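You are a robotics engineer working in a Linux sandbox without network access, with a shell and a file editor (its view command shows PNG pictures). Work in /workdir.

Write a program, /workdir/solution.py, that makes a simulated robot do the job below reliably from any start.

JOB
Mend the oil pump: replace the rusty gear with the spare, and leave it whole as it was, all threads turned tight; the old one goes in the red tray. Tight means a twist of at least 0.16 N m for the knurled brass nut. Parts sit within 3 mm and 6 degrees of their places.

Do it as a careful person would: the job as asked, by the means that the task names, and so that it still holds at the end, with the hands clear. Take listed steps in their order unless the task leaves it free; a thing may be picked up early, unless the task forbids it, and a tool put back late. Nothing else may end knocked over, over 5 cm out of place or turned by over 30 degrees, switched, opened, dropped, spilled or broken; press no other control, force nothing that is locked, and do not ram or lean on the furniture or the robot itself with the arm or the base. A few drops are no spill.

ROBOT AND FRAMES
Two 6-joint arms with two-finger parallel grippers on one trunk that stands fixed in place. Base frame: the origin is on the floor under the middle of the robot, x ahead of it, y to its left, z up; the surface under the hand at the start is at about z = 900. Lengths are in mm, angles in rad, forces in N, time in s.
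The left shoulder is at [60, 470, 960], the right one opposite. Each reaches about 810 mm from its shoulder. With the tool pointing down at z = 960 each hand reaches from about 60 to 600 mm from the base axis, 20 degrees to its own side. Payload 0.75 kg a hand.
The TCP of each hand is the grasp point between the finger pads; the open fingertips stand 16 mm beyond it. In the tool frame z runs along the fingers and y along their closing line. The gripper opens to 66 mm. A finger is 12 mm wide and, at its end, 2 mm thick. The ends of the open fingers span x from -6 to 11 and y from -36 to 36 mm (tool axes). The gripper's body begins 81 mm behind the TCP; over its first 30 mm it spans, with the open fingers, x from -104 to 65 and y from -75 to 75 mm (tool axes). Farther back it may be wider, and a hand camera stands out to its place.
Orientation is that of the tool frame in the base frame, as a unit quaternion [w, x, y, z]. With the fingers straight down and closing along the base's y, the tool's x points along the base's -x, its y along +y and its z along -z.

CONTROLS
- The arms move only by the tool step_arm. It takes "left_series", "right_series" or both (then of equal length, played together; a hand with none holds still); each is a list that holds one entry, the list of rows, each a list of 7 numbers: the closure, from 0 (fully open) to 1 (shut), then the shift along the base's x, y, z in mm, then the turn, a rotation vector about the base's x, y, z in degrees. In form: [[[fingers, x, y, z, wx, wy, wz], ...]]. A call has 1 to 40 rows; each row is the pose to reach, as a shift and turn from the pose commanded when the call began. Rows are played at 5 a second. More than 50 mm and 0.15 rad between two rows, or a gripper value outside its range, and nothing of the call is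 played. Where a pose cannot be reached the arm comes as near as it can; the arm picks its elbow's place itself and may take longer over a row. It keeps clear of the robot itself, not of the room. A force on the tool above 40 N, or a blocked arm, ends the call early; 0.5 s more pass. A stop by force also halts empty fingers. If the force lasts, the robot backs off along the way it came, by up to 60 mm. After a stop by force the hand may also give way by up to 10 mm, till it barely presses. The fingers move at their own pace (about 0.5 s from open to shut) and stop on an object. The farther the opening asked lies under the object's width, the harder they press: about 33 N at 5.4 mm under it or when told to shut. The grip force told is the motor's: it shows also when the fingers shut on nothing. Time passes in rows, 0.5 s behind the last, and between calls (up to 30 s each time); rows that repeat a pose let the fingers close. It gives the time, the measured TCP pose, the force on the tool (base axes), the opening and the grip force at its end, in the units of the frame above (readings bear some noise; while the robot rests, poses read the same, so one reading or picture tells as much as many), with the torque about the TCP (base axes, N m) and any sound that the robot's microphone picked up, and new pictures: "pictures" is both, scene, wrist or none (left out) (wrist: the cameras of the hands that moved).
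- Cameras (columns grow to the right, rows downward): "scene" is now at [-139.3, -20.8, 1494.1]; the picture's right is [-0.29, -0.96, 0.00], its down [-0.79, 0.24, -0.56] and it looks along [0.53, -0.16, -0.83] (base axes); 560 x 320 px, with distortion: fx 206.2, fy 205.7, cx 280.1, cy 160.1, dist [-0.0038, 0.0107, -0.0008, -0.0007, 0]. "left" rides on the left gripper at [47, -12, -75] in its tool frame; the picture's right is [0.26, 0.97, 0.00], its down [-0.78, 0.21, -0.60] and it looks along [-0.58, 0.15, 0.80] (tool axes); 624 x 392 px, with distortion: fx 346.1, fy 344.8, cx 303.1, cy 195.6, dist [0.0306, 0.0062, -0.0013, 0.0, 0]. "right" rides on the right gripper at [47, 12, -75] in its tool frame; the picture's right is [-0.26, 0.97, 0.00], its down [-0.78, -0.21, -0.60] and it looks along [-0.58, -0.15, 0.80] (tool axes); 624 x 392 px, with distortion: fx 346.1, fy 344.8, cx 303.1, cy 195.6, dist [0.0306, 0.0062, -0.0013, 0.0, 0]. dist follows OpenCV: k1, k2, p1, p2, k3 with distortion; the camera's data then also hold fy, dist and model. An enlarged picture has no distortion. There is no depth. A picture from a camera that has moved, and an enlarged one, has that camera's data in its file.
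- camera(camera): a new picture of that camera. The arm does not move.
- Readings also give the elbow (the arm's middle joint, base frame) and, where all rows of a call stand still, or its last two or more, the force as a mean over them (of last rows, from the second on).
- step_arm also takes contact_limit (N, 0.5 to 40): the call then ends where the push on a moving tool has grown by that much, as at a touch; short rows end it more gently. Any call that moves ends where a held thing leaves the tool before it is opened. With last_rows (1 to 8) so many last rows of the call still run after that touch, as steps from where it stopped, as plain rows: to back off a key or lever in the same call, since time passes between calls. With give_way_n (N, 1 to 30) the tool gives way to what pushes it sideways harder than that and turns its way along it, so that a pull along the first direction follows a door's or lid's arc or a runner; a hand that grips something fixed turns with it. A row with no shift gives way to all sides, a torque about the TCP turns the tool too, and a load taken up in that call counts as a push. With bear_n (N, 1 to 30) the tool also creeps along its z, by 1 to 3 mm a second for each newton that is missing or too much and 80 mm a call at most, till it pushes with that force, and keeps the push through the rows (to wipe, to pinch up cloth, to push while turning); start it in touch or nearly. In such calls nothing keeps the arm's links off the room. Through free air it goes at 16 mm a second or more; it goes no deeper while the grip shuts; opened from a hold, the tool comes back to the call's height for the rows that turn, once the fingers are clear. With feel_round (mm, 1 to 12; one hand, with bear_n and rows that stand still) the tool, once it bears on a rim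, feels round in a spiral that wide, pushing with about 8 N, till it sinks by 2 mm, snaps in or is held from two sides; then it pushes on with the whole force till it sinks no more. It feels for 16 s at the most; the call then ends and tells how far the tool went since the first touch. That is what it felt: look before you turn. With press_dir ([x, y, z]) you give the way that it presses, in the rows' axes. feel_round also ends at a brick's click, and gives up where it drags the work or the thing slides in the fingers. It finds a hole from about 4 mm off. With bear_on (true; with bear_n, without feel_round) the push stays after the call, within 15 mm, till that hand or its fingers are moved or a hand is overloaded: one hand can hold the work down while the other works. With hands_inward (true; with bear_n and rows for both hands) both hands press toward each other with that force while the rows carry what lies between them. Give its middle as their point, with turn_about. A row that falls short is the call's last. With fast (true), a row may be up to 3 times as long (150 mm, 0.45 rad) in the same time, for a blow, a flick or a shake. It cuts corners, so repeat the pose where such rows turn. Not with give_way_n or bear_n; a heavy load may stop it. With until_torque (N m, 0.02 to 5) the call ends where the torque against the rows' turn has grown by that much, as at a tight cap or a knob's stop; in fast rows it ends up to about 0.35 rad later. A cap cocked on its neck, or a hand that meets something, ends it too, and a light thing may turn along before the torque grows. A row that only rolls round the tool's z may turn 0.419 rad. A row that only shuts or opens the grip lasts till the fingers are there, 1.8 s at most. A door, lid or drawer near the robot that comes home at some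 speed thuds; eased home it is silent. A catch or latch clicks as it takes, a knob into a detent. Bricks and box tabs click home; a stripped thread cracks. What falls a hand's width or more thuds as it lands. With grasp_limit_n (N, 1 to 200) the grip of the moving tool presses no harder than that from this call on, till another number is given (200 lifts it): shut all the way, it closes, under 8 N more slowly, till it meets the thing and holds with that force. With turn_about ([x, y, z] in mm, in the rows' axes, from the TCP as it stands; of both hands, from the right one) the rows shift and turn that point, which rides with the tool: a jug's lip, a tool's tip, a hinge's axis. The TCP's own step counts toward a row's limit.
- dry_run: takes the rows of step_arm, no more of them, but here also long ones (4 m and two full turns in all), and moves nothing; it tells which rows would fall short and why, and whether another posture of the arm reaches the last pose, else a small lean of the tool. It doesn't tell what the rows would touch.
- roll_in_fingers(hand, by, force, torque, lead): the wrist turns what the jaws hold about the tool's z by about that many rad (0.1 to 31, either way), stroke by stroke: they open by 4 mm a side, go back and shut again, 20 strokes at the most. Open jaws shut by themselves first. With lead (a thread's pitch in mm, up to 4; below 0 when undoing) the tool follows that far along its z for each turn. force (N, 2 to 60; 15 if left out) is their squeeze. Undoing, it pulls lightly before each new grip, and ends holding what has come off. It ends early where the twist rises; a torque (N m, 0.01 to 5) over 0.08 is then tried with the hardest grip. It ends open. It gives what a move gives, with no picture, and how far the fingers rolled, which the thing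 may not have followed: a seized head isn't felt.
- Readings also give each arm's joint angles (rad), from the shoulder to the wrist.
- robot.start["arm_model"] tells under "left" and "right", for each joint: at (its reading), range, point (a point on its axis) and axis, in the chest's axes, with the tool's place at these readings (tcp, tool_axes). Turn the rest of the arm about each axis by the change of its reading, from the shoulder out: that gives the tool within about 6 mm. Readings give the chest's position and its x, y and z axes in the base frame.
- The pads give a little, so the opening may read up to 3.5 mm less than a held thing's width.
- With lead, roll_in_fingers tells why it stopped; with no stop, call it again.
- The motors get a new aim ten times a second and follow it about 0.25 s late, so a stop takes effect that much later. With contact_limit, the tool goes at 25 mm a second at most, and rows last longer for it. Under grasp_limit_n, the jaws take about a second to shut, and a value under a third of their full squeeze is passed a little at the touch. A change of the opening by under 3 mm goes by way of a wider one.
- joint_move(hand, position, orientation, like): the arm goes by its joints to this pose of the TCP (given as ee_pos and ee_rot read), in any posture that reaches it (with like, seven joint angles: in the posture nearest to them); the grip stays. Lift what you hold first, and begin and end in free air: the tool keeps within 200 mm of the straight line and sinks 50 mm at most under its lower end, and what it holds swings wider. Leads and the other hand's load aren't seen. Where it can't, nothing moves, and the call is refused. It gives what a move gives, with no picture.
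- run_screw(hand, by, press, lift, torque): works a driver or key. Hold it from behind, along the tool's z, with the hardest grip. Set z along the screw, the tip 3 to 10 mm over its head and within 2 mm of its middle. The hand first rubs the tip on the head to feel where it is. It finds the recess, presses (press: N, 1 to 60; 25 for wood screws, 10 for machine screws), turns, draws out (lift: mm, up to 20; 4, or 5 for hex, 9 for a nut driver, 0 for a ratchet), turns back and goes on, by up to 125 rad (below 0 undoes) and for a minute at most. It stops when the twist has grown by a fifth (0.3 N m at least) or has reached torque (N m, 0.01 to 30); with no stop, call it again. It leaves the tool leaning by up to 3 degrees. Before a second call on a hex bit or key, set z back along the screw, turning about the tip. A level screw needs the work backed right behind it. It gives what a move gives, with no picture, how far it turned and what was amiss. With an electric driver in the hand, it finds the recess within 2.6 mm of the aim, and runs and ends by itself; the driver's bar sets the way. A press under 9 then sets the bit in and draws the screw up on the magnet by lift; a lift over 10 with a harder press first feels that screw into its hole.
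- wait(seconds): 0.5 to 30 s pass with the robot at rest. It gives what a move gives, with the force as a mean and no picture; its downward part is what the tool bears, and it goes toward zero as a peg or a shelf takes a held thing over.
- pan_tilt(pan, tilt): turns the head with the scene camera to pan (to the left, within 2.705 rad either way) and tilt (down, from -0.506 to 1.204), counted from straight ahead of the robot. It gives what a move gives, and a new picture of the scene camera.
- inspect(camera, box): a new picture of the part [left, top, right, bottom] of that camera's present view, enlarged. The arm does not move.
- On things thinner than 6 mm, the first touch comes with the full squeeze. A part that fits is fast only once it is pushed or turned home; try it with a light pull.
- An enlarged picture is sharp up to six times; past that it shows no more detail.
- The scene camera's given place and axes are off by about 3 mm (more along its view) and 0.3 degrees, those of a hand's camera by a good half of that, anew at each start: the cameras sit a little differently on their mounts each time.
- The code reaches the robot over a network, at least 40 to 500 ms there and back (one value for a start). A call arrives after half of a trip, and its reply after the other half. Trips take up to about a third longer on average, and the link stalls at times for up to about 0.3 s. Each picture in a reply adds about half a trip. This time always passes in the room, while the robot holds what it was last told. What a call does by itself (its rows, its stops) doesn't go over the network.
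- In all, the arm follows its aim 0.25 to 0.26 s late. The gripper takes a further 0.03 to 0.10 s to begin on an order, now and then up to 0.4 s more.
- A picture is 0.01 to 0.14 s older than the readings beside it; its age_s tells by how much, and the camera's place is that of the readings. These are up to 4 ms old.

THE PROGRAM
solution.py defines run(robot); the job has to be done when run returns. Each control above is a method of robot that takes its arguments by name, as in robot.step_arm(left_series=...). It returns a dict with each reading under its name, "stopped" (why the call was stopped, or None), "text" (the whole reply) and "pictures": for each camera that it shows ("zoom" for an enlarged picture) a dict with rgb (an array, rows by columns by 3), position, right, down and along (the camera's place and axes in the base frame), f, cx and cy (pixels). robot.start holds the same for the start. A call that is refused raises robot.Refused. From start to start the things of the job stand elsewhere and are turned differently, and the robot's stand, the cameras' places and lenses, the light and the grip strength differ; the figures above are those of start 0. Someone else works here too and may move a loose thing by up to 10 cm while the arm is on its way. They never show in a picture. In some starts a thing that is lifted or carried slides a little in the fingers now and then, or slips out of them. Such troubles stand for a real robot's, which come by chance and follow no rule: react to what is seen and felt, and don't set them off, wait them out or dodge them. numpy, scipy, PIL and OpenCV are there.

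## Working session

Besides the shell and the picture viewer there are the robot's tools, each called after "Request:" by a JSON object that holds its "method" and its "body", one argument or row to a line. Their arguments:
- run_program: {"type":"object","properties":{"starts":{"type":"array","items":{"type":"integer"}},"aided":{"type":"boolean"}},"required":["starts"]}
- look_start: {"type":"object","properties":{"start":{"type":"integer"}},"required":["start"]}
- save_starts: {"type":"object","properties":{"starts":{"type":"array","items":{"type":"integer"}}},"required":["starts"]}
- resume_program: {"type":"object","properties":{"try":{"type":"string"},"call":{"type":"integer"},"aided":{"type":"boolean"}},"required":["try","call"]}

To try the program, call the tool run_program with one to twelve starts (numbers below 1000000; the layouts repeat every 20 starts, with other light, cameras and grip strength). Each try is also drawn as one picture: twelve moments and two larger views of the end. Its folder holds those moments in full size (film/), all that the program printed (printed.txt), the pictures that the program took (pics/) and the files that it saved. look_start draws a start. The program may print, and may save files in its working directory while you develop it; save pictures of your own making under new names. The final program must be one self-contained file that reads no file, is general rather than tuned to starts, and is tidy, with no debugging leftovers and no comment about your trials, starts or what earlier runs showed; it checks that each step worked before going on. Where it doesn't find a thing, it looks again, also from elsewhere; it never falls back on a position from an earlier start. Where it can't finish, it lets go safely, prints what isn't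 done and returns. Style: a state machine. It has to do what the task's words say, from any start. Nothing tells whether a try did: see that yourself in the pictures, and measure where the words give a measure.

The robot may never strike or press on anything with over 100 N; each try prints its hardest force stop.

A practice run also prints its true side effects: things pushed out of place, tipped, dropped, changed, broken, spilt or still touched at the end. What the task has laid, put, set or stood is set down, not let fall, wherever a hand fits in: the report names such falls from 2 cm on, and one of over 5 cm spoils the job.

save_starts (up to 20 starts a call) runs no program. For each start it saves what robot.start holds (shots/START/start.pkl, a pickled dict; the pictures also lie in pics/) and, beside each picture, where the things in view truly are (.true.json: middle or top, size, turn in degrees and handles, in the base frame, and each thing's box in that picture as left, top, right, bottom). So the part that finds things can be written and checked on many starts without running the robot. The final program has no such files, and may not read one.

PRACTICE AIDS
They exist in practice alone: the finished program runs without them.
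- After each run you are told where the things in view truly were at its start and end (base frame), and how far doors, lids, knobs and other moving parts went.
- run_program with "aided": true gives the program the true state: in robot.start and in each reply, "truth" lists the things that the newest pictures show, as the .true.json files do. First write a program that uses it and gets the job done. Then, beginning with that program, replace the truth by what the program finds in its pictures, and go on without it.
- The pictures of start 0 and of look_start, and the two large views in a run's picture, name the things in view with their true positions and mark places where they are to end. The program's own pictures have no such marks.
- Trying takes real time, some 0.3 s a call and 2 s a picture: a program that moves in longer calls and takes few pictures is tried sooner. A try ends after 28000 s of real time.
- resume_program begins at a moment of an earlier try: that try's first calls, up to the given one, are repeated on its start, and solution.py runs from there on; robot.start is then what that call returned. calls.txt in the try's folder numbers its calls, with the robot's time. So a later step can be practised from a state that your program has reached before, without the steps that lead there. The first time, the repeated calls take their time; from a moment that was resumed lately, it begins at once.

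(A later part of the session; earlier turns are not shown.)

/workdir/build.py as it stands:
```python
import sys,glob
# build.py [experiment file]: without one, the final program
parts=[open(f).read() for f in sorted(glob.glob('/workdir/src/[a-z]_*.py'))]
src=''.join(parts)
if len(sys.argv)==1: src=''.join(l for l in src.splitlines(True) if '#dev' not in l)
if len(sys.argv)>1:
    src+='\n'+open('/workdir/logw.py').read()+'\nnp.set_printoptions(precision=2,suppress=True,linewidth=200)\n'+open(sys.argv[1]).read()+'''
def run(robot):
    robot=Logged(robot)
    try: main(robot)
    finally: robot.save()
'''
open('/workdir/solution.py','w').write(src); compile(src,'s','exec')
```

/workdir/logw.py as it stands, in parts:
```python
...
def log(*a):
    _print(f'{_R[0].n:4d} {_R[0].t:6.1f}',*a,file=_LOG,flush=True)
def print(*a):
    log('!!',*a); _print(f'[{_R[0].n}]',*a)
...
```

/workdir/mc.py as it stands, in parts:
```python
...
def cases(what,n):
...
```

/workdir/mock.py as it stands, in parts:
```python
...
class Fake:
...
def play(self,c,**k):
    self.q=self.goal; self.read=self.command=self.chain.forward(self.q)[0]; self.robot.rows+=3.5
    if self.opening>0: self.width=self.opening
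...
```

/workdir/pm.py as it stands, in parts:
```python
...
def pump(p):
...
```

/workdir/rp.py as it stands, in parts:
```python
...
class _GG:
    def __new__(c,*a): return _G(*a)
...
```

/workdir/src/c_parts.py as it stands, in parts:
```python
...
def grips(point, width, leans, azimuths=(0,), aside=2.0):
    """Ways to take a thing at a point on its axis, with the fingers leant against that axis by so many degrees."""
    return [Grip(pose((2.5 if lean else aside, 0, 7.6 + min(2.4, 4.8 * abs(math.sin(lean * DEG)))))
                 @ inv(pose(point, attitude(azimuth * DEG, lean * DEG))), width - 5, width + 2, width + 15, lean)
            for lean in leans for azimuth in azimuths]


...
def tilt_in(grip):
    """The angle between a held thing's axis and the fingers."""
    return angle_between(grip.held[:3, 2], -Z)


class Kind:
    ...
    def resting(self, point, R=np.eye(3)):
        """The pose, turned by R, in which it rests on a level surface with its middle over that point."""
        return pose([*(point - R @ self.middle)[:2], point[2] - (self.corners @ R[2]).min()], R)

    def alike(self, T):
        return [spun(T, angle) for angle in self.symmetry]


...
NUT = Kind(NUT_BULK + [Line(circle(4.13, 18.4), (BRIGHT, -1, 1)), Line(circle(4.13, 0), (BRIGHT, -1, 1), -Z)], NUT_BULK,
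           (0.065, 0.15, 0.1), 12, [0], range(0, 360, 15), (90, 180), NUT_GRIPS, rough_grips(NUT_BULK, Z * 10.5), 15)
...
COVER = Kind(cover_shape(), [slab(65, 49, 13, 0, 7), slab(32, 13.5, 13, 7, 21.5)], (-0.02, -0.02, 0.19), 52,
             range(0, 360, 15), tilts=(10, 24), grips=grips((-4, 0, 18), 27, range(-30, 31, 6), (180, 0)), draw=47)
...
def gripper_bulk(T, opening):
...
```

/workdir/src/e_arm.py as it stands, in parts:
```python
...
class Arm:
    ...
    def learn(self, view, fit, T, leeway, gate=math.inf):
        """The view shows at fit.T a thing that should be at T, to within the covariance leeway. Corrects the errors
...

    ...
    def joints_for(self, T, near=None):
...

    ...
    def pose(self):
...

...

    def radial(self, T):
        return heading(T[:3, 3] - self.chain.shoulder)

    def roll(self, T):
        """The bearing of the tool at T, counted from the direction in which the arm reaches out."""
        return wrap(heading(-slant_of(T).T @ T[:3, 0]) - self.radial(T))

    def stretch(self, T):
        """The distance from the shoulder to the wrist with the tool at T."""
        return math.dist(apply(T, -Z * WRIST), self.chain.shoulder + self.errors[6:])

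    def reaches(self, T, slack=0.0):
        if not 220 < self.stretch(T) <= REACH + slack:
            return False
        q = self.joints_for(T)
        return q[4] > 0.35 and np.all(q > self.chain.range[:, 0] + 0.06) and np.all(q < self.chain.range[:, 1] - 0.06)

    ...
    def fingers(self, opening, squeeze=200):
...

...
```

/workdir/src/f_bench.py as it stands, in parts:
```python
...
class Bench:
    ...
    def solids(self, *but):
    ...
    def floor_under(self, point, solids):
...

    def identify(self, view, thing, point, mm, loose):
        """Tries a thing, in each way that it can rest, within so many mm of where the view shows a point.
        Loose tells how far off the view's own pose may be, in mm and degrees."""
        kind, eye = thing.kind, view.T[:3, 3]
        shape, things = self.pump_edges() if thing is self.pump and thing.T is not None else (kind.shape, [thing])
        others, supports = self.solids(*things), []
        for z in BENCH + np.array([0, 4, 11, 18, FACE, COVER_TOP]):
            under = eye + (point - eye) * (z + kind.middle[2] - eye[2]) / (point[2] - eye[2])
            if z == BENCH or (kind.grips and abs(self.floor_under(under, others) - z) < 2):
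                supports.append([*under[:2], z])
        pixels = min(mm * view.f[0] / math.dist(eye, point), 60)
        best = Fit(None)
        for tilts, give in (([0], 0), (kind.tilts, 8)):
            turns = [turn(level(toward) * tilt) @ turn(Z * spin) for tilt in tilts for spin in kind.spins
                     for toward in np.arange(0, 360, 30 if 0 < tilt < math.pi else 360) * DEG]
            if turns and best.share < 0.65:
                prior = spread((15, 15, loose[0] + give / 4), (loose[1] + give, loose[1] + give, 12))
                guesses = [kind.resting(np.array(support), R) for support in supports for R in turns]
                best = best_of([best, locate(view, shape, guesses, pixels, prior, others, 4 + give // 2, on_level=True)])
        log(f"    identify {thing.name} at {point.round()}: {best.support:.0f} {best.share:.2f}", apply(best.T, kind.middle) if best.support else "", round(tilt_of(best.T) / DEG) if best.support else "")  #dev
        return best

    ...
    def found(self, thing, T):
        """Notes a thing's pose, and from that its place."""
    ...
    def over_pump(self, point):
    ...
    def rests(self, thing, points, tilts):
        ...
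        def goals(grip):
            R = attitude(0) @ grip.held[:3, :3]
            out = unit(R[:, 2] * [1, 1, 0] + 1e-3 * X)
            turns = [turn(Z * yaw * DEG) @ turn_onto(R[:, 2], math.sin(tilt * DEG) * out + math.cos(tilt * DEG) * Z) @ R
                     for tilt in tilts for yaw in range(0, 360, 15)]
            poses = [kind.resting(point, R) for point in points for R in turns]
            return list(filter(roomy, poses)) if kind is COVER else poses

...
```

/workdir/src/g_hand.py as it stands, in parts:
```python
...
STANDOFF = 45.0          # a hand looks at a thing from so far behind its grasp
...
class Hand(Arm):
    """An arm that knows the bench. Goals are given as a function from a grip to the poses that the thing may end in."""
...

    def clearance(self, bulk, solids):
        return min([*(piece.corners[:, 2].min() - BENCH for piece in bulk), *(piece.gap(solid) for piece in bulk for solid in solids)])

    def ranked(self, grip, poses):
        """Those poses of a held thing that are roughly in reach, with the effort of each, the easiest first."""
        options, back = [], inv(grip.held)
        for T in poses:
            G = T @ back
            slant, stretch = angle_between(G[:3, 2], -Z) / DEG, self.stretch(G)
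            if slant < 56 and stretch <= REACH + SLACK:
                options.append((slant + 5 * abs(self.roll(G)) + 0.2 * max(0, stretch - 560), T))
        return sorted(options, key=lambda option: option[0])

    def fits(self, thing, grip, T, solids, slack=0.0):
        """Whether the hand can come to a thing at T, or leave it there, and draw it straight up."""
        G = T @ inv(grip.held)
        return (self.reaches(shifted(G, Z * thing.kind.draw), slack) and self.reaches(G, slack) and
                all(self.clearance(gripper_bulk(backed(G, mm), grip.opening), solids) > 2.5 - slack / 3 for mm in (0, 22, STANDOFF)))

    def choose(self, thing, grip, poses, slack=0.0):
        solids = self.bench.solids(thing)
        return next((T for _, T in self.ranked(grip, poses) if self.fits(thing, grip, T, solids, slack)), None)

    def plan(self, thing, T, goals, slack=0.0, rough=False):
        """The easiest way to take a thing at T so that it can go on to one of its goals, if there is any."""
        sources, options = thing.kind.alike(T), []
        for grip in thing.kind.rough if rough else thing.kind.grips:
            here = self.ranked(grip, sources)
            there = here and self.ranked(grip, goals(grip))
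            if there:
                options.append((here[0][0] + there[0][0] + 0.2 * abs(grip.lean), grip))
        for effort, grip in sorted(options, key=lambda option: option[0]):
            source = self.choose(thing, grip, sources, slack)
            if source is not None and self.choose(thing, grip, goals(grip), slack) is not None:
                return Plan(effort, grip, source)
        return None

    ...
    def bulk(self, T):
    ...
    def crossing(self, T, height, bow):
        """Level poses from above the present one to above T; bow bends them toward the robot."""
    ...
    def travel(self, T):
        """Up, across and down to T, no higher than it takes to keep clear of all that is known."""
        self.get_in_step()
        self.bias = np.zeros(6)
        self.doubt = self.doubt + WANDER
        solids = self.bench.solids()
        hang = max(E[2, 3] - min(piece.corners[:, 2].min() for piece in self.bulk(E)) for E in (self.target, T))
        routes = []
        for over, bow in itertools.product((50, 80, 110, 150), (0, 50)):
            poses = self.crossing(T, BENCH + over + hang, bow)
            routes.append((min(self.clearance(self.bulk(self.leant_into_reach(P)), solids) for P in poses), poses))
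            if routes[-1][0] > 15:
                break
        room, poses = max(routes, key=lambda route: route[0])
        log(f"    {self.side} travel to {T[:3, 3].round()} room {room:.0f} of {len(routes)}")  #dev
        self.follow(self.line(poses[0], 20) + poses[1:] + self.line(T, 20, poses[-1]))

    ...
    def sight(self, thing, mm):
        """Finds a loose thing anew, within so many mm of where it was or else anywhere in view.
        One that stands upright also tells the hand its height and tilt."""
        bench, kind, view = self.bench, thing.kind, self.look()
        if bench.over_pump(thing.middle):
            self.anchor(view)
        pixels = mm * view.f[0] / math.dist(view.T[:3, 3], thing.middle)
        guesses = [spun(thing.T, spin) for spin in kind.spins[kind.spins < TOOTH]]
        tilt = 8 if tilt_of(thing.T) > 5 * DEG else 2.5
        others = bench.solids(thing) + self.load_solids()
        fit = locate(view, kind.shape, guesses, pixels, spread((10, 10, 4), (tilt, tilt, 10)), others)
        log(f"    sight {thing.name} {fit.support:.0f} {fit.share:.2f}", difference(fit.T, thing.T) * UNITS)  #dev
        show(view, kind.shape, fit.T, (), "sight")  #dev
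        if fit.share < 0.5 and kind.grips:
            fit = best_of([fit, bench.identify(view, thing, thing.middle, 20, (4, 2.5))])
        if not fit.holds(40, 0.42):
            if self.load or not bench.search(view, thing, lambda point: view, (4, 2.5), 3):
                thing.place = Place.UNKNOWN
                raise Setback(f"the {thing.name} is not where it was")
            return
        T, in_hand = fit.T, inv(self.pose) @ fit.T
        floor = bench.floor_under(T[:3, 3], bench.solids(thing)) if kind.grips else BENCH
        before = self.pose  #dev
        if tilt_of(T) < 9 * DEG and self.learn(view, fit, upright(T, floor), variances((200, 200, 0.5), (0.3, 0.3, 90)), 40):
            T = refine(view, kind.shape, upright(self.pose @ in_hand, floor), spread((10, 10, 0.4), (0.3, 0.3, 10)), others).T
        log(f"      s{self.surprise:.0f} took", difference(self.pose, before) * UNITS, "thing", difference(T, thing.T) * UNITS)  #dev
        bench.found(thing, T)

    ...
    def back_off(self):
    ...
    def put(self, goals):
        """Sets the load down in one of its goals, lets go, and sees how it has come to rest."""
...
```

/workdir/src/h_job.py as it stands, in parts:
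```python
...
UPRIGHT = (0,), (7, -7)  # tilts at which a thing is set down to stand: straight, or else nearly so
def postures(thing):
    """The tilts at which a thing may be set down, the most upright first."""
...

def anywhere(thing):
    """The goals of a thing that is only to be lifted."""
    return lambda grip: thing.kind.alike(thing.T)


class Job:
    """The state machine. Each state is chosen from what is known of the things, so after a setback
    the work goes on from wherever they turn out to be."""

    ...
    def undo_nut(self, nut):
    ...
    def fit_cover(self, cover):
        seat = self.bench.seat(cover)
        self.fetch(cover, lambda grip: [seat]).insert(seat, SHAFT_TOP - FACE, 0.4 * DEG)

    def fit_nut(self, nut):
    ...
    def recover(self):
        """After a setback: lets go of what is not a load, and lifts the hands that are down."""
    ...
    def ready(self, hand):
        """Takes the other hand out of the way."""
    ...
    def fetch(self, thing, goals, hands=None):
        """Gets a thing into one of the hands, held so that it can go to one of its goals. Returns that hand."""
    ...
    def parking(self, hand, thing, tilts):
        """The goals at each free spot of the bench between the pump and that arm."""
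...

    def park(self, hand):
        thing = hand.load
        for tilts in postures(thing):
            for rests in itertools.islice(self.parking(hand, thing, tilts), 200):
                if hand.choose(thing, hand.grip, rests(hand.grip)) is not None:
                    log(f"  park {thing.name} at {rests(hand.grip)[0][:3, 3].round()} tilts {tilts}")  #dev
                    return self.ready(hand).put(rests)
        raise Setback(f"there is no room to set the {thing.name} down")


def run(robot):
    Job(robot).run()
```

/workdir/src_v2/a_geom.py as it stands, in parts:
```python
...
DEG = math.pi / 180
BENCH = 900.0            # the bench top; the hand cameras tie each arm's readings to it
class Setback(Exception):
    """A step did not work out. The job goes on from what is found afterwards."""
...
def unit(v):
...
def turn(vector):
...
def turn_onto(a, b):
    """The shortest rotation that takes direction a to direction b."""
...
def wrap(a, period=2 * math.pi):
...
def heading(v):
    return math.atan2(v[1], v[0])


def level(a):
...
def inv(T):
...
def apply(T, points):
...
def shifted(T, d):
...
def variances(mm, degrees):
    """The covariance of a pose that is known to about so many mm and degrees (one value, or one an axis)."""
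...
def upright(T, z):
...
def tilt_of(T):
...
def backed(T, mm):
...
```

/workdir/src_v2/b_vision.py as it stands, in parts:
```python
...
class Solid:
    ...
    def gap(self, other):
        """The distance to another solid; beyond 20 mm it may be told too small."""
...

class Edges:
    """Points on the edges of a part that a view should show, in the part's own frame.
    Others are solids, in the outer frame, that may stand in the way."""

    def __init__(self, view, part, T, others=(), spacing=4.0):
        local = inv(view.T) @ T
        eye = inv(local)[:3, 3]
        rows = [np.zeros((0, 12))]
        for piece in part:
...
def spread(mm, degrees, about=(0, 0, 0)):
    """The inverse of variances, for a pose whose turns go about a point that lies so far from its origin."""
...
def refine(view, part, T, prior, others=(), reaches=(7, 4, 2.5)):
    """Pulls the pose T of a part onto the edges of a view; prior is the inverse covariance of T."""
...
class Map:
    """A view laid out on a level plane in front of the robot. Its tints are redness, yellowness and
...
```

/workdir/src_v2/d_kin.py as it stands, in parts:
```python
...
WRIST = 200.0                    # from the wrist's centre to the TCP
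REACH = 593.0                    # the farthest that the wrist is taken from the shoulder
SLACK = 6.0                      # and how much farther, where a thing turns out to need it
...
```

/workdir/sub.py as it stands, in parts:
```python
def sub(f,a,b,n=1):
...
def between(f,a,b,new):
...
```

```bash
cd /workdir && sleep 20; cut -c1-150 /tmp/m1.txt | grep -v "park\|sweep\|picks nut"; cat > mc2.py <<'E'
# mock recovery of random falls
from rp import *
import mc,mock,time,dev,builtins
dev.log=lambda *a: LOG.append(' '.join(map(str,a))) if a[0].startswith('  ') and a[0][2]!=' ' else None
dev.print=lambda *a: LOG.append('!! '+' '.join(map(str,a)))
dev.log_state=lambda *a:None
what=sys.argv[1]; t00=time.time(); res=Counter()
def ground(job,run):
    d=f'runs/{run}'; n=sorted(int(f.split('ck_')[1][:-4]) for f in glob.glob(d+'/ck_*.b64'))[1]
    _,(rough,shown),_=pickle.loads(zlib.decompress(base64.b64decode(open(f'{d}/ck_{n}.b64').read())))
    g=Map.__new__(Map); x,y=np.meshgrid(np.arange(120,800,Map.CELL),np.arange(-800,700,Map.CELL),indexing='ij')
    g.points=np.dstack([x,y,np.full(x.shape,BENCH)]); g.shown=shown; g.roughness=lambda: rough.astype(np.float32)/255; job.bench.ground=g
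def let_go(s):
    th,s.load=s.load,None; T=s.pose@s.grip.held; t=tilt_of(T)/DEG
    ts=np.degrees([0,*th.kind.tilts]); k=ts[np.abs(ts-t).argmin()] if t>12 else 0
    if t>12 and k==0: k=ts[1]
    out=unit(T[:3,2]*[1,1,0]+1e-3*X); low=(apply(T,th.kind.corners)[:,2]).min()
    p=apply(T,th.kind.middle); p[2]=s.bench.floor_under(p,s.bench.solids(th))
    if not s.bench.over_pump(p): T=th.kind.resting(p,turn_onto(T[:3,2],math.sin(k*DEG)*out+math.cos(k*DEG)*Z)@T[:3,:3])
    s.bench.found(th,T); s.fingers(s.grip.opening); s.back_off()
Hand.let_go=let_go
for run,job,th,hit in mc.cases(what,200):
    if time.time()-t00>420: break
    LOG=[]; r=mock.Fake(0); job.robot=job.bench.robot=r; ground(job,run); b=job.bench
    for h in job.hands: h.robot=r; h.in_step=True; h.load=None; h.goal=h.joints_for(h.home); h.play([])
    t0=time.process_time(); tilt=round(tilt_of(th.T)/DEG); where=apply(inv(b.pump.T),th.middle).round()
    step={'rusty':job.scrap_gear,'spare':job.fit_gear,'nut':lambda n:(job.undo_nut(n) if b.over_pump(n.middle) else 0,job.fit_nut(n))}[what]
    ok=False
    for k in range(3):
        try: step(th); ok=True; break
        except Setback as e: LOG.append('!! '+str(e)); job.recover()
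    res[tilt,ok]+=1; picks=[l.split('lean')[1].split(' roll')[0] for l in LOG if 'picks' in l]
    print(run,'tilt',tilt,where,'OK' if ok else 'FAIL',f'cpu {time.process_time()-t0:.0f}',picks,{l for l in LOG if l.startswith('!!')} or '',flush=True)
print(sorted(res.items()))
E
(timeout 550 python mc2.py nut 1 > /tmp/m1.txt 2>&1 &) ; timeout 540 python mc2.py spare 1 > /tmp/m2.txt 2>&1; cut -c1-170 /tmp/m1.txt;  cut -c1-170 /tmp/m2.txt
```

```text
###### 0
  right picks cover lean 0 roll 1.07 effort 13
  relay rusty gear right -> left at [320.   0. 900.] tilts (0,)
  right picks rusty gear lean 0 roll 0.59 effort 3
  left picks rusty gear lean 16 roll 0.02 effort 39
  relay spare left -> right at [320.   0. 900.] tilts (0,)
  left picks spare lean 0 roll -0.14 effort 3
  right picks spare lean 0 roll -0.02 effort 3
  right picks cover lean 0 roll -0.73 effort 10
The pump is mended and the rusty gear is in the red tray.
   sim 1277 cpu 40 worst (15.3, 'right', array([ 428.,  -60., 1020.]))
###### 2
  right picks cover lean 0 roll 0.86 effort 9
  relay rusty gear right -> left at [320.   0. 900.] tilts (0,)
  right picks rusty gear lean 0 roll 0.37 effort 3
  left picks rusty gear lean 16 roll 0.02 effort 39
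  relay spare left -> right at [320.   0. 900.] tilts (0,)
  left picks spare lean 0 roll -0.03 effort 2
  right picks spare lean 0 roll -0.02 effort 2
  right picks cover lean 0 roll -0.43 effort 6
The pump is mended and the rusty gear is in the red tray.
   sim 1270 cpu 41 worst (14.4, 'right', array([ 410., -250.,  943.]))
###### 7
  right picks cover lean 6 roll 1.13 effort 30
  relay rusty gear right -> left at [370.  10. 900.] tilts (0,)
  right picks rusty gear lean 8 roll 0.64 effort 22
  left picks rusty gear lean 32 roll -0.07 effort 73
  relay spare left -> right at [370.  10. 900.] tilts (0,)
  left picks spare lean 8 roll -0.08 effort 18
  right picks spare lean 8 roll 0.05 effort 22
  right picks cover lean 6 roll 1.35 effort 28
The pump is mended and the rusty gear is in the red tray.
   sim 1464 cpu 83 worst (15.0, 'right', array([ 459., -117.,  997.]))
015_start3 tilt 180 [158.  38.   9.] FAIL cpu 158 [' 180'] {'!! the right hand cannot set the nut 3 down there', '!! there is no room to set the nut 3 down'}
015_start3 tilt 180 [-237.  -54.   24.] FAIL cpu 83 [' 180', ' 180', ' 180'] {'!! the left hand cannot set the spare down there'}
015_start3 tilt 90 [-17. -20.  66.] FAIL cpu 16 [' 70', ' -48'] {'!! the spare met nothing to rest on where it should'}
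015_start0 tilt 0 [-23. -28.  70.] FAIL cpu 2 [' 0', ' 0', ' 0'] {'!! the spare does not sit home'}
015_start5 tilt 180 [-92.  78.  24.] FAIL cpu 24 [' 140', ' 64', ' 24', ' -24', ' 0', ' 0'] {'!! the spare does not sit home'}
   BAD right travel [ 444.88 -265.18 1039.62] [ 0.64  0.69  0.74 -0.44  2.24  1.1 ] [ 0.64  0.68  0.83 -0.42  2.17  1.13] 581.3824630518122
   BAD right travel [ 444.88 -265.18 1059.33] [ 0.64  0.71  0.62 -0.47  2.32  1.04] [ 0.64  0.69  0.74 -0.44  2.24  1.1 ] 589.7118041798933
   BAD right travel [ 437.89 -256.79 1059.33] [ 0.65  0.62  0.75 -0.38  2.21  1.01] [ 0.64  0.71  0.62 -0.47  2.32  1.04] 580.4096480917949
015_start3 tilt 126 [ -0. -26.  66.] FAIL cpu 14 [' 72', ' 40', ' 0', ' 0'] {'!! the spare does not sit home'}
015_start6 tilt 90 [20.  4. 66.] FAIL cpu 15 [' 70', ' 40', ' 0', ' 0'] {'!! the spare does not sit home'}
015_start4 tilt 0 [-116.   -8.   24.] FAIL cpu 2 [' 0', ' 0', ' 0'] {'!! the spare does not sit home'}
015_start5 tilt 126 [10. 44. 66.] FAIL cpu 27 [' 280', ' 32'] {'!! no hand can take the spare as it lies', '!! the spare does not sit home'}
015_start4 tilt 180 [36.  5. 70.] FAIL cpu 121 [' 180', ' 180', ' 180'] {'!! the right hand cannot set the spare down there'}
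```

```bash
cd /workdir && pkill -f mc2.py; sed -i 's/h.robot=r; h.in_step=True;/h.robot=r; h.errors=np.zeros(9); h.in_step=True;/' mc2.py && sed -i 's/time.time()-t00>420/time.time()-t00>float(sys.argv[3])/' mc2.py && (timeout 400 python mc2.py nut 2 250 > /tmp/m1.txt 2>&1 &) ; timeout 400 python mc2.py spare 2 250 > /tmp/m2.txt 2>&1; cut -c1-190 /tmp/m1.txt;  cut -c1-190 /tmp/m2.txt
```

```text
015_start6 tilt 180 [125.  30.   9.] FAIL cpu 36 [' 180', ' 180', ' 180', ' 180', ' 180', ' 180', ' 180', ' 180', ' 180', ' 180', ' 180', ' 180', ' 180', ' 180', ' 180', ' 180', ' 180', ' 18
015_start6 tilt 126 [-49.   8.  66.] OK cpu 86 [' 0 ROUGH', ' 230', ' -40', ' 0'] 
015_start5 tilt 40 [-64.  94.  23.] OK cpu 1 [' 16'] 
015_start1 tilt 40 [-210.  -90.   41.] OK cpu 2 [' 16', ' 8'] 
015_start3 tilt 126 [-139.  -62.   38.] FAIL cpu 23 [' 180', ' 180', ' 180', ' 180', ' 180', ' 180', ' 180', ' 180', ' 180', ' 180', ' 180', ' 180', ' 180', ' 180', ' 180', ' 180', ' 180', '
015_start3 tilt 0 [-139.  -40.   42.] OK cpu 1 [' 16'] 
015_start0 tilt 126 [-236.   -1.   38.] OK cpu 9 [' 80', ' 24', ' 0'] 
015_start3 tilt 90 [-204.  -73.   38.] OK cpu 4 [' 40', ' 0'] 
015_start6 tilt 90 [18. -5. 66.] OK cpu 4 [' -40', ' 0'] 
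015_start3 tilt 40 [-248.  -73.   23.] OK cpu 4 [' 8', ' 0'] 
015_start1 tilt 40 [-120.  -42.   23.] OK cpu 2 [' 48', ' 8'] 
015_start1 tilt 180 [-184.  -68.   42.] FAIL cpu 32 [' 180', ' 180', ' 180', ' 180', ' 180', ' 180', ' 180', ' 180', ' 180', ' 180', ' 180', ' 180', ' 180', ' 180', ' 180', ' 180', ' 180', '
015_start0 tilt 0 [-308.   22.   24.] OK cpu 2 [' 0', ' 0'] 
015_start5 tilt 180 [-86.  79.  24.] OK cpu 16 [' 150', ' 64', ' 24'] 
   BAD left travel [369.22 130.84 980.39] [0.82 0.87 0.56 0.03 2.27 0.05] [0.82 0.72 0.82 0.02 2.07 0.04] 596.0144590428557
   BAD left travel [369.22 130.84 980.39] [0.82 0.87 0.56 0.03 2.27 0.05] [0.82 0.87 0.56 0.03 2.27 0.05] 596.0144590429895
   BAD left pick [369.22 130.84 980.39] [0.82 0.87 0.56 0.03 2.27 0.05] [0.82 0.87 0.56 0.03 2.27 0.05] 596.0144590429896
   BAD left pick [365.84 134.21 972.76] [0.82 0.83 0.67 0.03 2.2  0.05] [0.82 0.87 0.56 0.03 2.27 0.05] 589.0940356962627
   BAD left travel [352.33 147.69 999.54] [0.82 0.72 0.78 0.03 2.2  0.05] [0.82 0.71 0.82 0.03 2.16 0.05] 580.0947765656414
015_start3 tilt 126 [-170.  -69.   38.] OK cpu 9 [' 80', ' 8', ' 0'] 
015_start5 tilt 126 [-110.   69.   20.] OK cpu 15 [' 130', ' 72', ' 24'] 
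015_start5 tilt 40 [-104.  114.   23.] OK cpu 2 [' 48', ' 16'] 
015_start5 tilt 126 [  5. -12.  66.] FAIL cpu 22 [' 180', ' 180', ' 180', ' 180', ' 180', ' 180', ' 180', ' 180', ' 180', ' 180', ' 180', ' 180', ' 180', ' 180', ' 180', ' 180', ' 180', ' 18
015_start6 tilt 180 [-109.   -8.   24.] FAIL cpu 21 [' 180', ' 180', ' 180', ' 180', ' 180', ' 180', ' 180', ' 180', ' 180', ' 180', ' 180', ' 180', ' 180', ' 180', ' 180', ' 180', ' 180', '
[((0, True), 2), ((40, True), 5), ((90, True), 2), ((126, False), 2), ((126, True), 4), ((180, False), 2), ((180, True), 1)]
```

```bash
cd /workdir && cut -c1-150 /tmp/m1.txt | sed "s/', '/,/g"; sed -i "s/^    print(run,'tilt',tilt/    if not ok and '-d' in sys.argv: print(*LOG[:8],sep='\\\\n')\n    print(run,'tilt',tilt/; s/,picks,{l for/,''.join(picks[:8]),{l for/" mc2.py && timeout 300 python mc2.py nut 2 100 -d | cut -c1-150
```

```text
015_start6 tilt 180 [125.  30.   9.] FAIL cpu 36 [' 180, 180, 180, 180, 180, 180, 180, 180, 180, 180, 180, 180, 18
  right sweep lean 0 range 5.70
  relay nut 2 right -> right at [ 390. -220.  900.] tilts (0,)
  right picks nut 2 lean 180 roll -0.38 effort 37
  relay nut 2 right -> right at [ 390. -220.  900.] tilts (0,)
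  right picks nut 2 lean 180 roll 0.14 effort 37
  relay nut 2 right -> right at [ 390. -220.  900.] tilts (0,)
  right picks nut 2 lean 180 roll 0.14 effort 37
  relay nut 2 right -> right at [ 390. -220.  900.] tilts (0,)
015_start6 tilt 180 [125.  30.   9.] FAIL cpu 39  180 180 180 180 180 180 180 180 {'!! the nut 2 cannot be brought into a fit grip'}
```

```bash
cd /workdir && python - <<'E'
s=open('src/f_bench.py').read()
old=s[s.index("            out = unit(R[:, 2] * [1, 1, 0] + 1e-3 * X)"):s.index("            poses = [kind.resting(point, R) for point")]
new='''            hinge = level(heading(R[:, 2]) + math.pi / 2)
            turns = [turn(Z * yaw * DEG) @ turn(hinge * (tilt * DEG - tilt_in(grip))) @ R for tilt in tilts for yaw in range(0, 360, 15)]
'''
open('src/f_bench.py','w').write(s.replace(old,new))
E
grep -n "hinge" -B3 -A4 src/f_bench.py; (timeout 250 python mc2.py spare 2 200 > /tmp/m2.txt 2>&1 &) ; timeout 250 python -m cProfile -o /tmp/p.prof mc2.py nut 2 120 -d | cut -c1-150; grep -v BAD /tmp/m2.txt | cut -c1-150
```

```text
181-
182-        def goals(grip):
183-            R = attitude(0) @ grip.held[:3, :3]
184:            hinge = level(heading(R[:, 2]) + math.pi / 2)
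185:            turns = [turn(Z * yaw * DEG) @ turn(hinge * (tilt * DEG - tilt_in(grip))) @ R for tilt in tilts for yaw in range(0, 360, 15)]
186-            poses = [kind.resting(point, R) for point in points for R in turns]
187-            return list(filter(roomy, poses)) if kind is COVER else poses
188-
189-        return goals
015_start6 tilt 126 [-49.   8.  66.] OK cpu 79  0 ROUGH 230 -40 0 
015_start5 tilt 40 [-64.  94.  23.] OK cpu 2  16 
015_start1 tilt 40 [-210.  -90.   41.] OK cpu 3  16 8 
015_start3 tilt 126 [-139.  -62.   38.] OK cpu 9  80 8 0 
015_start3 tilt 0 [-139.  -40.   42.] OK cpu 1  16 
015_start0 tilt 126 [-236.   -1.   38.] OK cpu 9  80 24 0 
015_start3 tilt 90 [-204.  -73.   38.] OK cpu 2  40 0 
015_start6 tilt 90 [18. -5. 66.] OK cpu 3  -40 0 
015_start3 tilt 40 [-248.  -73.   23.] OK cpu 2  8 0 
015_start1 tilt 40 [-120.  -42.   23.] OK cpu 2  48 8 
015_start1 tilt 180 [-184.  -68.   42.] OK cpu 11  130 56 8 
015_start0 tilt 0 [-308.   22.   24.] OK cpu 2  0 0 
015_start5 tilt 180 [-86.  79.  24.] OK cpu 18  150 64 24 
015_start3 tilt 126 [-170.  -69.   38.] OK cpu 8  80 8 0 
015_start5 tilt 126 [-110.   69.   20.] OK cpu 18  130 72 24 
015_start5 tilt 40 [-104.  114.   23.] OK cpu 2  48 16 
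```

```bash
cd /workdir && cat >> /tmp/hook.py <<'E'
E
sed -i "s/^dev.log=lambda \*a: LOG.append(' '.join(map(str,a))) if/dev.log=lambda *a: (LOG.append(' '.join(map(str,a))),'-d' in sys.argv and print(round(time.process_time()),*a,flush=True)) if/; /if not ok and '-d' in sys.argv/d" mc2.py && sed -i '1a import faulthandler; faulthandler.dump_traceback_later(60,exit=False) if "-d" in __import__("sys").argv else 0' mc2.py && timeout 100 python mc2.py nut 2 60 -d > /tmp/m1.txt 2>&1; cut -c1-150 /tmp/m1.txt | head -50
```

```text
1   right sweep lean 0 range 5.70
7   right picks nut 2 lean 150 roll 2.45 effort 112
10   park nut 2 at [ 321. -170.  911.] tilts (np.float64(90.0), np.float64(100.0))
18   right picks nut 2 lean 96 roll -0.31 effort 31
20   park nut 2 at [ 321. -170.  911.] tilts (np.float64(90.0), np.float64(100.0))
29   right picks nut 2 lean 90 roll -0.05 effort 19
32   park nut 2 at [ 321. -170.  911.] tilts (np.float64(90.0), np.float64(100.0))
41   right picks nut 2 lean 90 roll -0.05 effort 19
44   park nut 2 at [ 321. -170.  911.] tilts (np.float64(90.0), np.float64(100.0))
54   right picks nut 2 lean 90 roll -0.05 effort 19
57   park nut 2 at [ 321. -170.  911.] tilts (np.float64(90.0), np.float64(100.0))
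Timeout (0:01:00)!
Thread 0x00007f1ae0917780 (most recent call first):
  File "/workdir/src/a_geom.py", line ??? in angle_between
  <invalid frame>
66   right picks nut 2 lean 90 roll -0.05 effort 19
70   park nut 2 at [ 321. -170.  911.] tilts (np.float64(90.0), np.float64(100.0))
79   right picks nut 2 lean 90 roll -0.05 effort 19
82   park nut 2 at [ 321. -170.  911.] tilts (np.float64(90.0), np.float64(100.0))
92   right picks nut 2 lean 90 roll -0.05 effort 19
95   park nut 2 at [ 321. -170.  911.] tilts (np.float64(90.0), np.float64(100.0))
96   right sweep lean 0 range 5.70
```

```bash
cd /workdir && python - <<'E'
from sub import *
print(open('sub.py').read())
E
```

```text
def sub(f,a,b,n=1):
    f='/workdir/src/'+f if '/' not in f else f
    s=open(f).read(); assert s.count(a)>=1,(f,a); assert n==0 or s.count(a)==1,('many',f,a); open(f,'w').write(s.replace(a,b))
def between(f,a,b,new):
    f='/workdir/src/'+f if '/' not in f else f
    s=open(f).read(); i=s.index(a); j=s.index(b,i+1) if b else len(s); open(f,'w').write(s[:i]+new+s[j:])
```

```bash
cd /workdir && python - <<'E'
from sub import *
between('g_hand.py','    def clearance(self','    def choose(self','''    def clearance(self, bulk, solids):
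        return min([headroom(bulk), *(piece.gap(solid) for piece in bulk for solid in solids)])

    def ranked(self, grip, poses):
        """Those poses of a held thing that are roughly in reach, with the effort of each, the easiest first."""
        tools = np.reshape(poses, (-1, 4, 4)) @ inv(grip.held)
        slants, stretches = np.degrees(np.arccos(np.clip(-tools[:, 2, 2], -1, 1))), self.stretch(tools)
        efforts = slants + 5 * np.abs(self.roll(tools)) + 0.2 * np.maximum(0, stretches - 560)
        return [(efforts[k], poses[k]) for k in np.argsort(efforts) if slants[k] < 56 and stretches[k] <= REACH + SLACK]

    def fits(self, thing, grip, T, solids, slack=0.0):
        """Whether the hand can come to a thing at T, or leave it there, and draw it straight up."""
        G, margin = T @ inv(grip.held), 2.5 - slack / 3
        return (headroom(gripper_bulk(G, grip.opening)) > margin and
                all(self.reaches(shifted(G, Z * mm), slack) for mm in (thing.kind.draw, 0)) and
                all(self.clearance(gripper_bulk(backed(G, mm), grip.opening), solids) > margin for mm in (0, 22, STANDOFF)))

''')
sub('g_hand.py',"hang = max(E[2, 3] - min(piece.corners[:, 2].min() for piece in self.bulk(E)) for E in (self.target, T))","hang = max(E[2, 3] - headroom(self.bulk(E)) for E in (self.target, T))")
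sub('g_hand.py',"self.crossing(T, BENCH + over + hang, bow)","self.crossing(T, over + hang, bow)")
sub('g_hand.py',"hang = max(E[2, 3] - headroom(self.bulk(E))","grazing = max(E[2, 3] - headroom(self.bulk(E))")
sub('g_hand.py',"over + hang","grazing + over")
sub('b_vision.py','''class Edges:''','''def headroom(solids):
    return min(solid.corners[:, 2].min() for solid in solids) - BENCH


class Edges:''')
sub('a_geom.py',"    return math.atan2(v[1], v[0])","    return np.arctan2(v[..., 1], v[..., 0])")
between('e_arm.py','    def radial(self','    def reaches(self','''    def radial(self, T):
        return heading(T[..., :3, 3] - self.chain.shoulder)

    def roll(self, T):
        """The bearing of the tool at T, less its slant and counted from the direction in which the arm reaches out."""
        x, z = T[..., :3, 0], T[..., :3, 2]
        return wrap(heading(-x * (1 - z[..., 2:]) - z * x[..., 2:]) - self.radial(T))

    def stretch(self, T):
        """The distance from the shoulder to the wrist with the tool at T."""
        return np.linalg.norm(T[..., :3, 3] - WRIST * T[..., :3, 2] - self.chain.shoulder - self.errors[6:], axis=-1)

''')
sub('c_parts.py',"pose((2.5 if lean else aside, 0,","pose((aside if lean == 0 else 2.5 if lean > 0 else 3.5, 0,")
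between('g_hand.py','        T, in_hand = fit.T, inv(self.pose) @ fit.T','        log(f"      s{self.surprise','''        T, in_hand, give = fit.T, inv(self.pose) @ fit.T, 0.3 if tilt_of(fit.T) < 9 * DEG else 20
        before = self.pose  #dev
        if self.learn(view, fit, bench.settled(thing, T), variances((200, 200, 0.5), (give, give, 90)), 40):
            T = refine(view, kind.shape, bench.settled(thing, self.pose @ in_hand), spread((10, 10, 0.4), (give, give, 10)), others).T
''')
sub('g_hand.py',"        One that stands upright also tells the hand its height and tilt.","        It also tells the hand its height and, if it stands upright, its tilt.")
sub('f_bench.py','''    def identify(self''','''    def settled(self, thing, T):
        """The pose nearest to T in which a thing rests on what is under it."""
        solids = self.solids(thing) if thing.kind.grips else []
        if tilt_of(T) < 9 * DEG:
            return upright(T, self.floor_under(T[:3, 3], solids))
        corners = apply(T, thing.kind.corners)
        lowest = corners[corners[:, 2].argmin()]
        return shifted(T, Z * (self.floor_under(lowest, solids) - lowest[2]))

    def identify(self''')
between('h_job.py','    def park(self, hand):','def run(robot)','''    def rightable(self, thing, T):
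        """Whether a hand could take a thing that lies at T, and set it down more upright."""
        spot = np.array([*apply(T, thing.kind.middle)[:2], BENCH])
        rests = self.bench.rests(thing, [spot], [tilt for tilts in postures(thing) for tilt in tilts if tilt * DEG < tilt_of(T) - 25 * DEG])
        return any(hand.plan(thing, T, rests) for hand in self.hands)

    def park(self, hand):
        """Sets a hand's load down as nearly upright as it can. One that must lie is turned so that it can be righted."""
        thing = hand.load
        for tilts in postures(thing):
            for rests in itertools.islice(self.parking(hand, thing, tilts), 200):
                if hand.choose(thing, hand.grip, rests(hand.grip)) is None:
                    continue
                if tilts not in UPRIGHT:
                    poses = itertools.islice(hand.choices(thing, hand.grip, rests(hand.grip)), 24)
                    rests = next((around(T) for T in poses if self.rightable(thing, T)), rests)
                log(f"  park {thing.name} at {rests(hand.grip)[0][:3, 3].round()} tilts {tilts}")  #dev
                return self.ready(hand).put(rests)
        raise Setback(f"there is no room to set the {thing.name} down")


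''')
between('g_hand.py','    def choose(self','    def plan(self','''    def choices(self, thing, grip, poses, slack=0.0):
        solids = self.bench.solids(thing)
        return (T for _, T in self.ranked(grip, poses) if self.fits(thing, grip, T, solids, slack))

    def choose(self, thing, grip, poses, slack=0.0):
        return next(self.choices(thing, grip, poses, slack), None)

''')
sub('h_job.py','''def anywhere(thing):
    """The goals of a thing that is only to be lifted."""
    return lambda grip: thing.kind.alike(thing.T)
''','''def anywhere(thing):
    """The goals of a thing that is only to be lifted."""
    return lambda grip: thing.kind.alike(thing.T)


def only(T):
    return lambda grip: [T]
''')
sub('h_job.py',"around(T)","only(T)")
sub('h_job.py',"self.fetch(cover, lambda grip: [seat])","self.fetch(cover, only(seat))")
E
(timeout 330 python mc2.py nut 3 240 > /tmp/m2.txt 2>&1 &) ; timeout 330 python mc2.py nut 2 240 > /tmp/m1.txt 2>&1; grep -hv BAD /tmp/m1.txt /tmp/m2.txt | cut -c1-170
```

```text
015_start6 tilt 180 [125.  30.   9.] OK cpu 29  150 96 -42 0 
015_start5 tilt 90 [112.   7.  11.] OK cpu 11  -90 -36 0 
015_start1 tilt 90 [153.  10.  11.] OK cpu 9  0 ROUGH -36 0 
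015_start3 tilt 90 [-35.  31.  64.] OK cpu 10  0 ROUGH -36 0 
015_start6 tilt 90 [110.   2.  11.] OK cpu 15  0 ROUGH -36 12 
015_start3 tilt 180 [57. 22. 62.] OK cpu 23  144 90 -36 0 
015_start4 tilt 90 [136.  27.  29.] OK cpu 5  -36 0 
015_start5 tilt 180 [36. 32. 62.] OK cpu 24  126 90 48 0 
015_start6 tilt 90 [-14. -34.  64.] OK cpu 9  48 12 
015_start0 tilt 0 [123. -69.   9.] OK cpu 3  0 
015_start5 tilt 90 [116. -19.  11.] OK cpu 22  90 -48 12 
015_start3 tilt 0 [ 83. -35.  20.] OK cpu 10  24 0 
015_start5 tilt 180 [85.  7. 34.] OK cpu 16  126 -36 18 
015_start5 tilt 90 [115.   8.  11.] OK cpu 10  0 ROUGH -36 12 
015_start5 tilt 90 [115. -22.  11.] OK cpu 11  -90 -36 0 
015_start5 tilt 90 [-36. -22.  64.] OK cpu 11  0 ROUGH 54 0 
015_start4 tilt 90 [-11.  41.  64.] OK cpu 15  90 -48 0 
[((0, True), 2), ((90, True), 11), ((180, True), 4)]
015_start5 tilt 90 [71. 58. 22.] OK cpu 17  -102 -36 12 
015_start1 tilt 180 [141.  22.   9.] OK cpu 25  150 90 -42 0 
015_start1 tilt 90 [-3. 26. 64.] OK cpu 16  0 ROUGH 54 18 
015_start1 tilt 90 [153.  10.  11.] OK cpu 7  0 ROUGH -42 0 
015_start1 tilt 90 [33. 21. 64.] OK cpu 11  -90 60 18 
015_start6 tilt 0 [106.  54.   9.] OK cpu 2  0 
015_start5 tilt 0 [134.  21.  28.] OK cpu 2  0 
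015_start0 tilt 180 [ 92. -57.  20.] OK cpu 10  150 48 0 
015_start0 tilt 90 [ 66. -82.  11.] FAIL cpu 28  0 ROUGH {'!! there is no room to set the nut 1 down'}
015_start3 tilt 90 [92. 31. 22.] OK cpu 9  0 ROUGH 48 0 
015_start5 tilt 180 [112. -17.   9.] OK cpu 28  156 150 -90 60 0 
015_start4 tilt 180 [106. -53.   9.] OK cpu 26  216 90 -42 0 
015_start3 tilt 0 [91. 51. 20.] OK cpu 3  0 0 
015_start0 tilt 0 [22. 39. 62.] OK cpu 3  0 0 
015_start1 tilt 90 [131.  -4.  29.] OK cpu 3  -42 0 
015_start0 tilt 0 [ 76. -36.  20.] OK cpu 14  0 ROUGH 0 
015_start1 tilt 90 [37. 49. 64.] OK cpu 5  -42 0 
015_start5 tilt 90 [109.   5.  11.] OK cpu 16  0 ROUGH 48 0 
```

```bash
cd /workdir && python - <<'E'
from sub import *
between('h_job.py','        thing = hand.load\n        for tilts in postures(thing):','        raise Setback(f"there is no room','''        thing = hand.load
        for tilts in (*postures(thing), (tilt_of(thing.T) / DEG,)):
            slack = 0 if tilts in UPRIGHT else SLACK
            for rests in itertools.islice(self.parking(hand, thing, tilts), 200):
                poses = hand.choices(thing, hand.grip, rests(hand.grip), slack)
                if (first := next(poses, None)) is None:
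                    continue
                if slack:
                    rests = next((only(T) for T in itertools.chain([first], poses) if self.rightable(thing, T)), rests)
                log(f"  park {thing.name} at {rests(hand.grip)[0][:3, 3].round()} tilts {tilts}")  #dev
                return self.ready(hand).put(rests)
''')
E
cat > ex/drops.py <<'E'
# whole job, with the fingers opened on purpose in mid-carry to exercise the recovery
import sys as _sys
def main(robot):
    rng=np.random.default_rng(int(abs(sum(robot.start['left_ee_pos'])*1000+robot.start['pictures']['scene']['position'][0]*100))); left=[2]; seen=set()
    follow=Hand.follow
    def dropping(self,poses):
        th=self.load
        if th and left[0] and _sys._getframe(1).f_code.co_name=='travel' and len(poses)>7 and th.name not in seen and rng.random()<(0.12 if th.kind is NUT else 0.14 if th.kind is not COVER else 0.12):
            k=int(rng.integers(2,len(poses)-1)); follow(self,poses[:k]); left[0]-=1; seen.add(th.name)
            log('!! TEST RELEASE',th.name,(self.pose@self.grip.held)[:3,3]); self.fingers(self.width+10)
            raise Setback('test release')
        follow(self,poses)
    Hand.follow=dropping
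    Job(robot).run()
E
(timeout 330 python mc2.py rusty 3 120 > /tmp/m2.txt 2>&1 &) ; timeout 330 python mock.py 10 15 16 17 > /tmp/m1.txt 2>&1; grep -hv "BAD\|park\|sweep\|picks nut" /tmp/m1.txt /tmp/m2.txt | cut -c1-170
```

```text
###### 10
  right picks cover lean 0 roll 1.07 effort 11
  relay rusty gear right -> left at [300. -30. 900.] tilts (0,)
  right picks rusty gear lean 0 roll 0.59 effort 0
  left picks rusty gear lean 8 roll 0.08 effort 22
  relay spare left -> right at [290. -30. 900.] tilts (0,)
  left picks spare lean 0 roll 0.06 effort 6
  right picks spare lean 0 roll 0.22 effort 2
  right picks cover lean 0 roll 1.25 effort 12
The pump is mended and the rusty gear is in the red tray.
   sim 1081 cpu 31 worst (16.5, 'right', array([ 343., -158., 1011.]))
###### 15
  right picks cover lean 0 roll 0.91 effort 9
  relay rusty gear right -> left at [340.   0. 900.] tilts (0,)
  right picks rusty gear lean 0 roll 0.42 effort 5
  left picks rusty gear lean 16 roll -0.01 effort 38
  relay spare left -> right at [340.   0. 900.] tilts (0,)
  left picks spare lean 24 roll -0.16 effort 54
  right picks spare lean 0 roll 0.01 effort 4
  right picks cover lean 0 roll -0.39 effort 6
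The pump is mended and the rusty gear is in the red tray.
   sim 1231 cpu 36 worst (15.1, 'right', array([ 410., -260.,  943.]))
###### 16
  right picks cover lean 0 roll 0.78 effort 10
  relay rusty gear right -> left at [390.  40. 900.] tilts (0,)
  right picks rusty gear lean 16 roll -0.24 effort 41
  left picks rusty gear lean 8 roll -0.13 effort 21
  relay spare left -> right at [390.  40. 900.] tilts (0,)
  left picks spare lean 16 roll 0.09 effort 36
  right picks spare lean 16 roll 0.05 effort 40
  right picks cover lean 0 roll -0.27 effort 6
The pump is mended and the rusty gear is in the red tray.
   sim 1255 cpu 28 worst (15.4, 'right', array([ 429.,  -49., 1020.]))
###### 17
  right picks cover lean 0 roll 0.91 effort 9
  relay rusty gear right -> left at [330.   0. 900.] tilts (0,)
  right picks rusty gear lean 0 roll 0.42 effort 4
  left picks rusty gear lean 16 roll 0.00 effort 38
  relay spare left -> right at [330.   0. 900.] tilts (0,)
  left picks spare lean 0 roll 0.21 effort 4
  right picks spare lean 0 roll -0.00 effort 3
  right picks cover lean 0 roll -0.40 effort 7
The pump is mended and the rusty gear is in the red tray.
   sim 1239 cpu 29 worst (16.9, 'right', array([ 431.,  -88., 1021.]))
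015_start1 tilt 90 [21. 26. 66.] OK cpu 11  70 48 24 
015_start6 tilt 40 [-135.  106.   24.] OK cpu 2  -40 
015_start1 tilt 126 [-122.   41.   20.] OK cpu 2  160 
015_start6 tilt 40 [-140.  115.   23.] OK cpu 2  0 
015_start4 tilt 40 [ 6. 16. 69.] OK cpu 2  0 0 
015_start0 tilt 126 [-81. 101.  20.] OK cpu 11  0 ROUGH -40 16 
015_start3 tilt 126 [-127.   36.   20.] OK cpu 2  150 
015_start4 tilt 40 [-124.   82.   24.] OK cpu 1  40 
015_start0 tilt 0 [-107.  110.   24.] OK cpu 1  24 
015_start6 tilt 126 [-84.  70.  31.] OK cpu 2  140 
015_start3 tilt 0 [-45.   6.  70.] OK cpu 2  0 16 
015_start6 tilt 40 [-29.  42.  69.] OK cpu 2  -40 
015_start1 tilt 0 [-122.   40.   24.] OK cpu 3  32 24 
015_start0 tilt 180 [20. -2. 70.] OK cpu 2  230 
015_start6 tilt 90 [-63.   1.  66.] OK cpu 1  -72 
015_start3 tilt 126 [-190.   61.   50.] OK cpu 2  100 
015_start6 tilt 90 [-134.   63.   20.] OK cpu 1  -72 
015_start0 tilt 0 [-87. 149.  24.] OK cpu 2  32 16 
015_start4 tilt 0 [-184.  114.   24.] OK cpu 1  16 
015_start1 tilt 126 [-224.   41.   20.] OK cpu 2  100 
015_start4 tilt 40 [-150.   84.   23.] OK cpu 1  56 
015_start1 tilt 90 [-253.   66.   50.] OK cpu 1  -72 
015_start3 tilt 40 [-144.   44.   23.] OK cpu 2  48 
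015_start6 tilt 40 [-42. -12.  69.] OK cpu 2  48 
015_start5 tilt 40 [-198.   59.   23.] OK cpu 2  48 
015_start6 tilt 126 [-128.   47.   20.] OK cpu 2  130 
015_start5 tilt 126 [-123.   75.   20.] OK cpu 2  130 
015_start3 tilt 126 [-117.    4.   20.] OK cpu 3  140 
015_start3 tilt 40 [-137.   23.   23.] OK cpu 2  48 
015_start1 tilt 180 [-201.   75.   24.] OK cpu 12  0 ROUGH 130 
015_start4 tilt 0 [-160.   95.   24.] OK cpu 1  16 
015_start5 tilt 40 [-141.   85.   23.] OK cpu 1  -40 
015_start5 tilt 40 [-139.   53.   23.] OK cpu 1  -40 
015_start0 tilt 126 [-127.  101.   20.] OK cpu 26  160 120 90 40 16 
015_start1 tilt 40 [-237.   74.   54.] OK cpu 1  -16 
015_start3 tilt 180 [-33.  26.  70.] OK cpu 2  220 
015_start0 tilt 90 [-61. 114.  20.] OK cpu 8  0 ROUGH 56 16 
[((0, True), 6), ((40, True), 13), ((90, True), 5), ((126, True), 10), ((180, True), 3)]
```

```bash
cd /workdir && rm -rf src_v3 && cp -r src src_v3 && python build.py ex/drops.py && python -c "import solution" && rm -f log.txt
```

```text
(no output)
```

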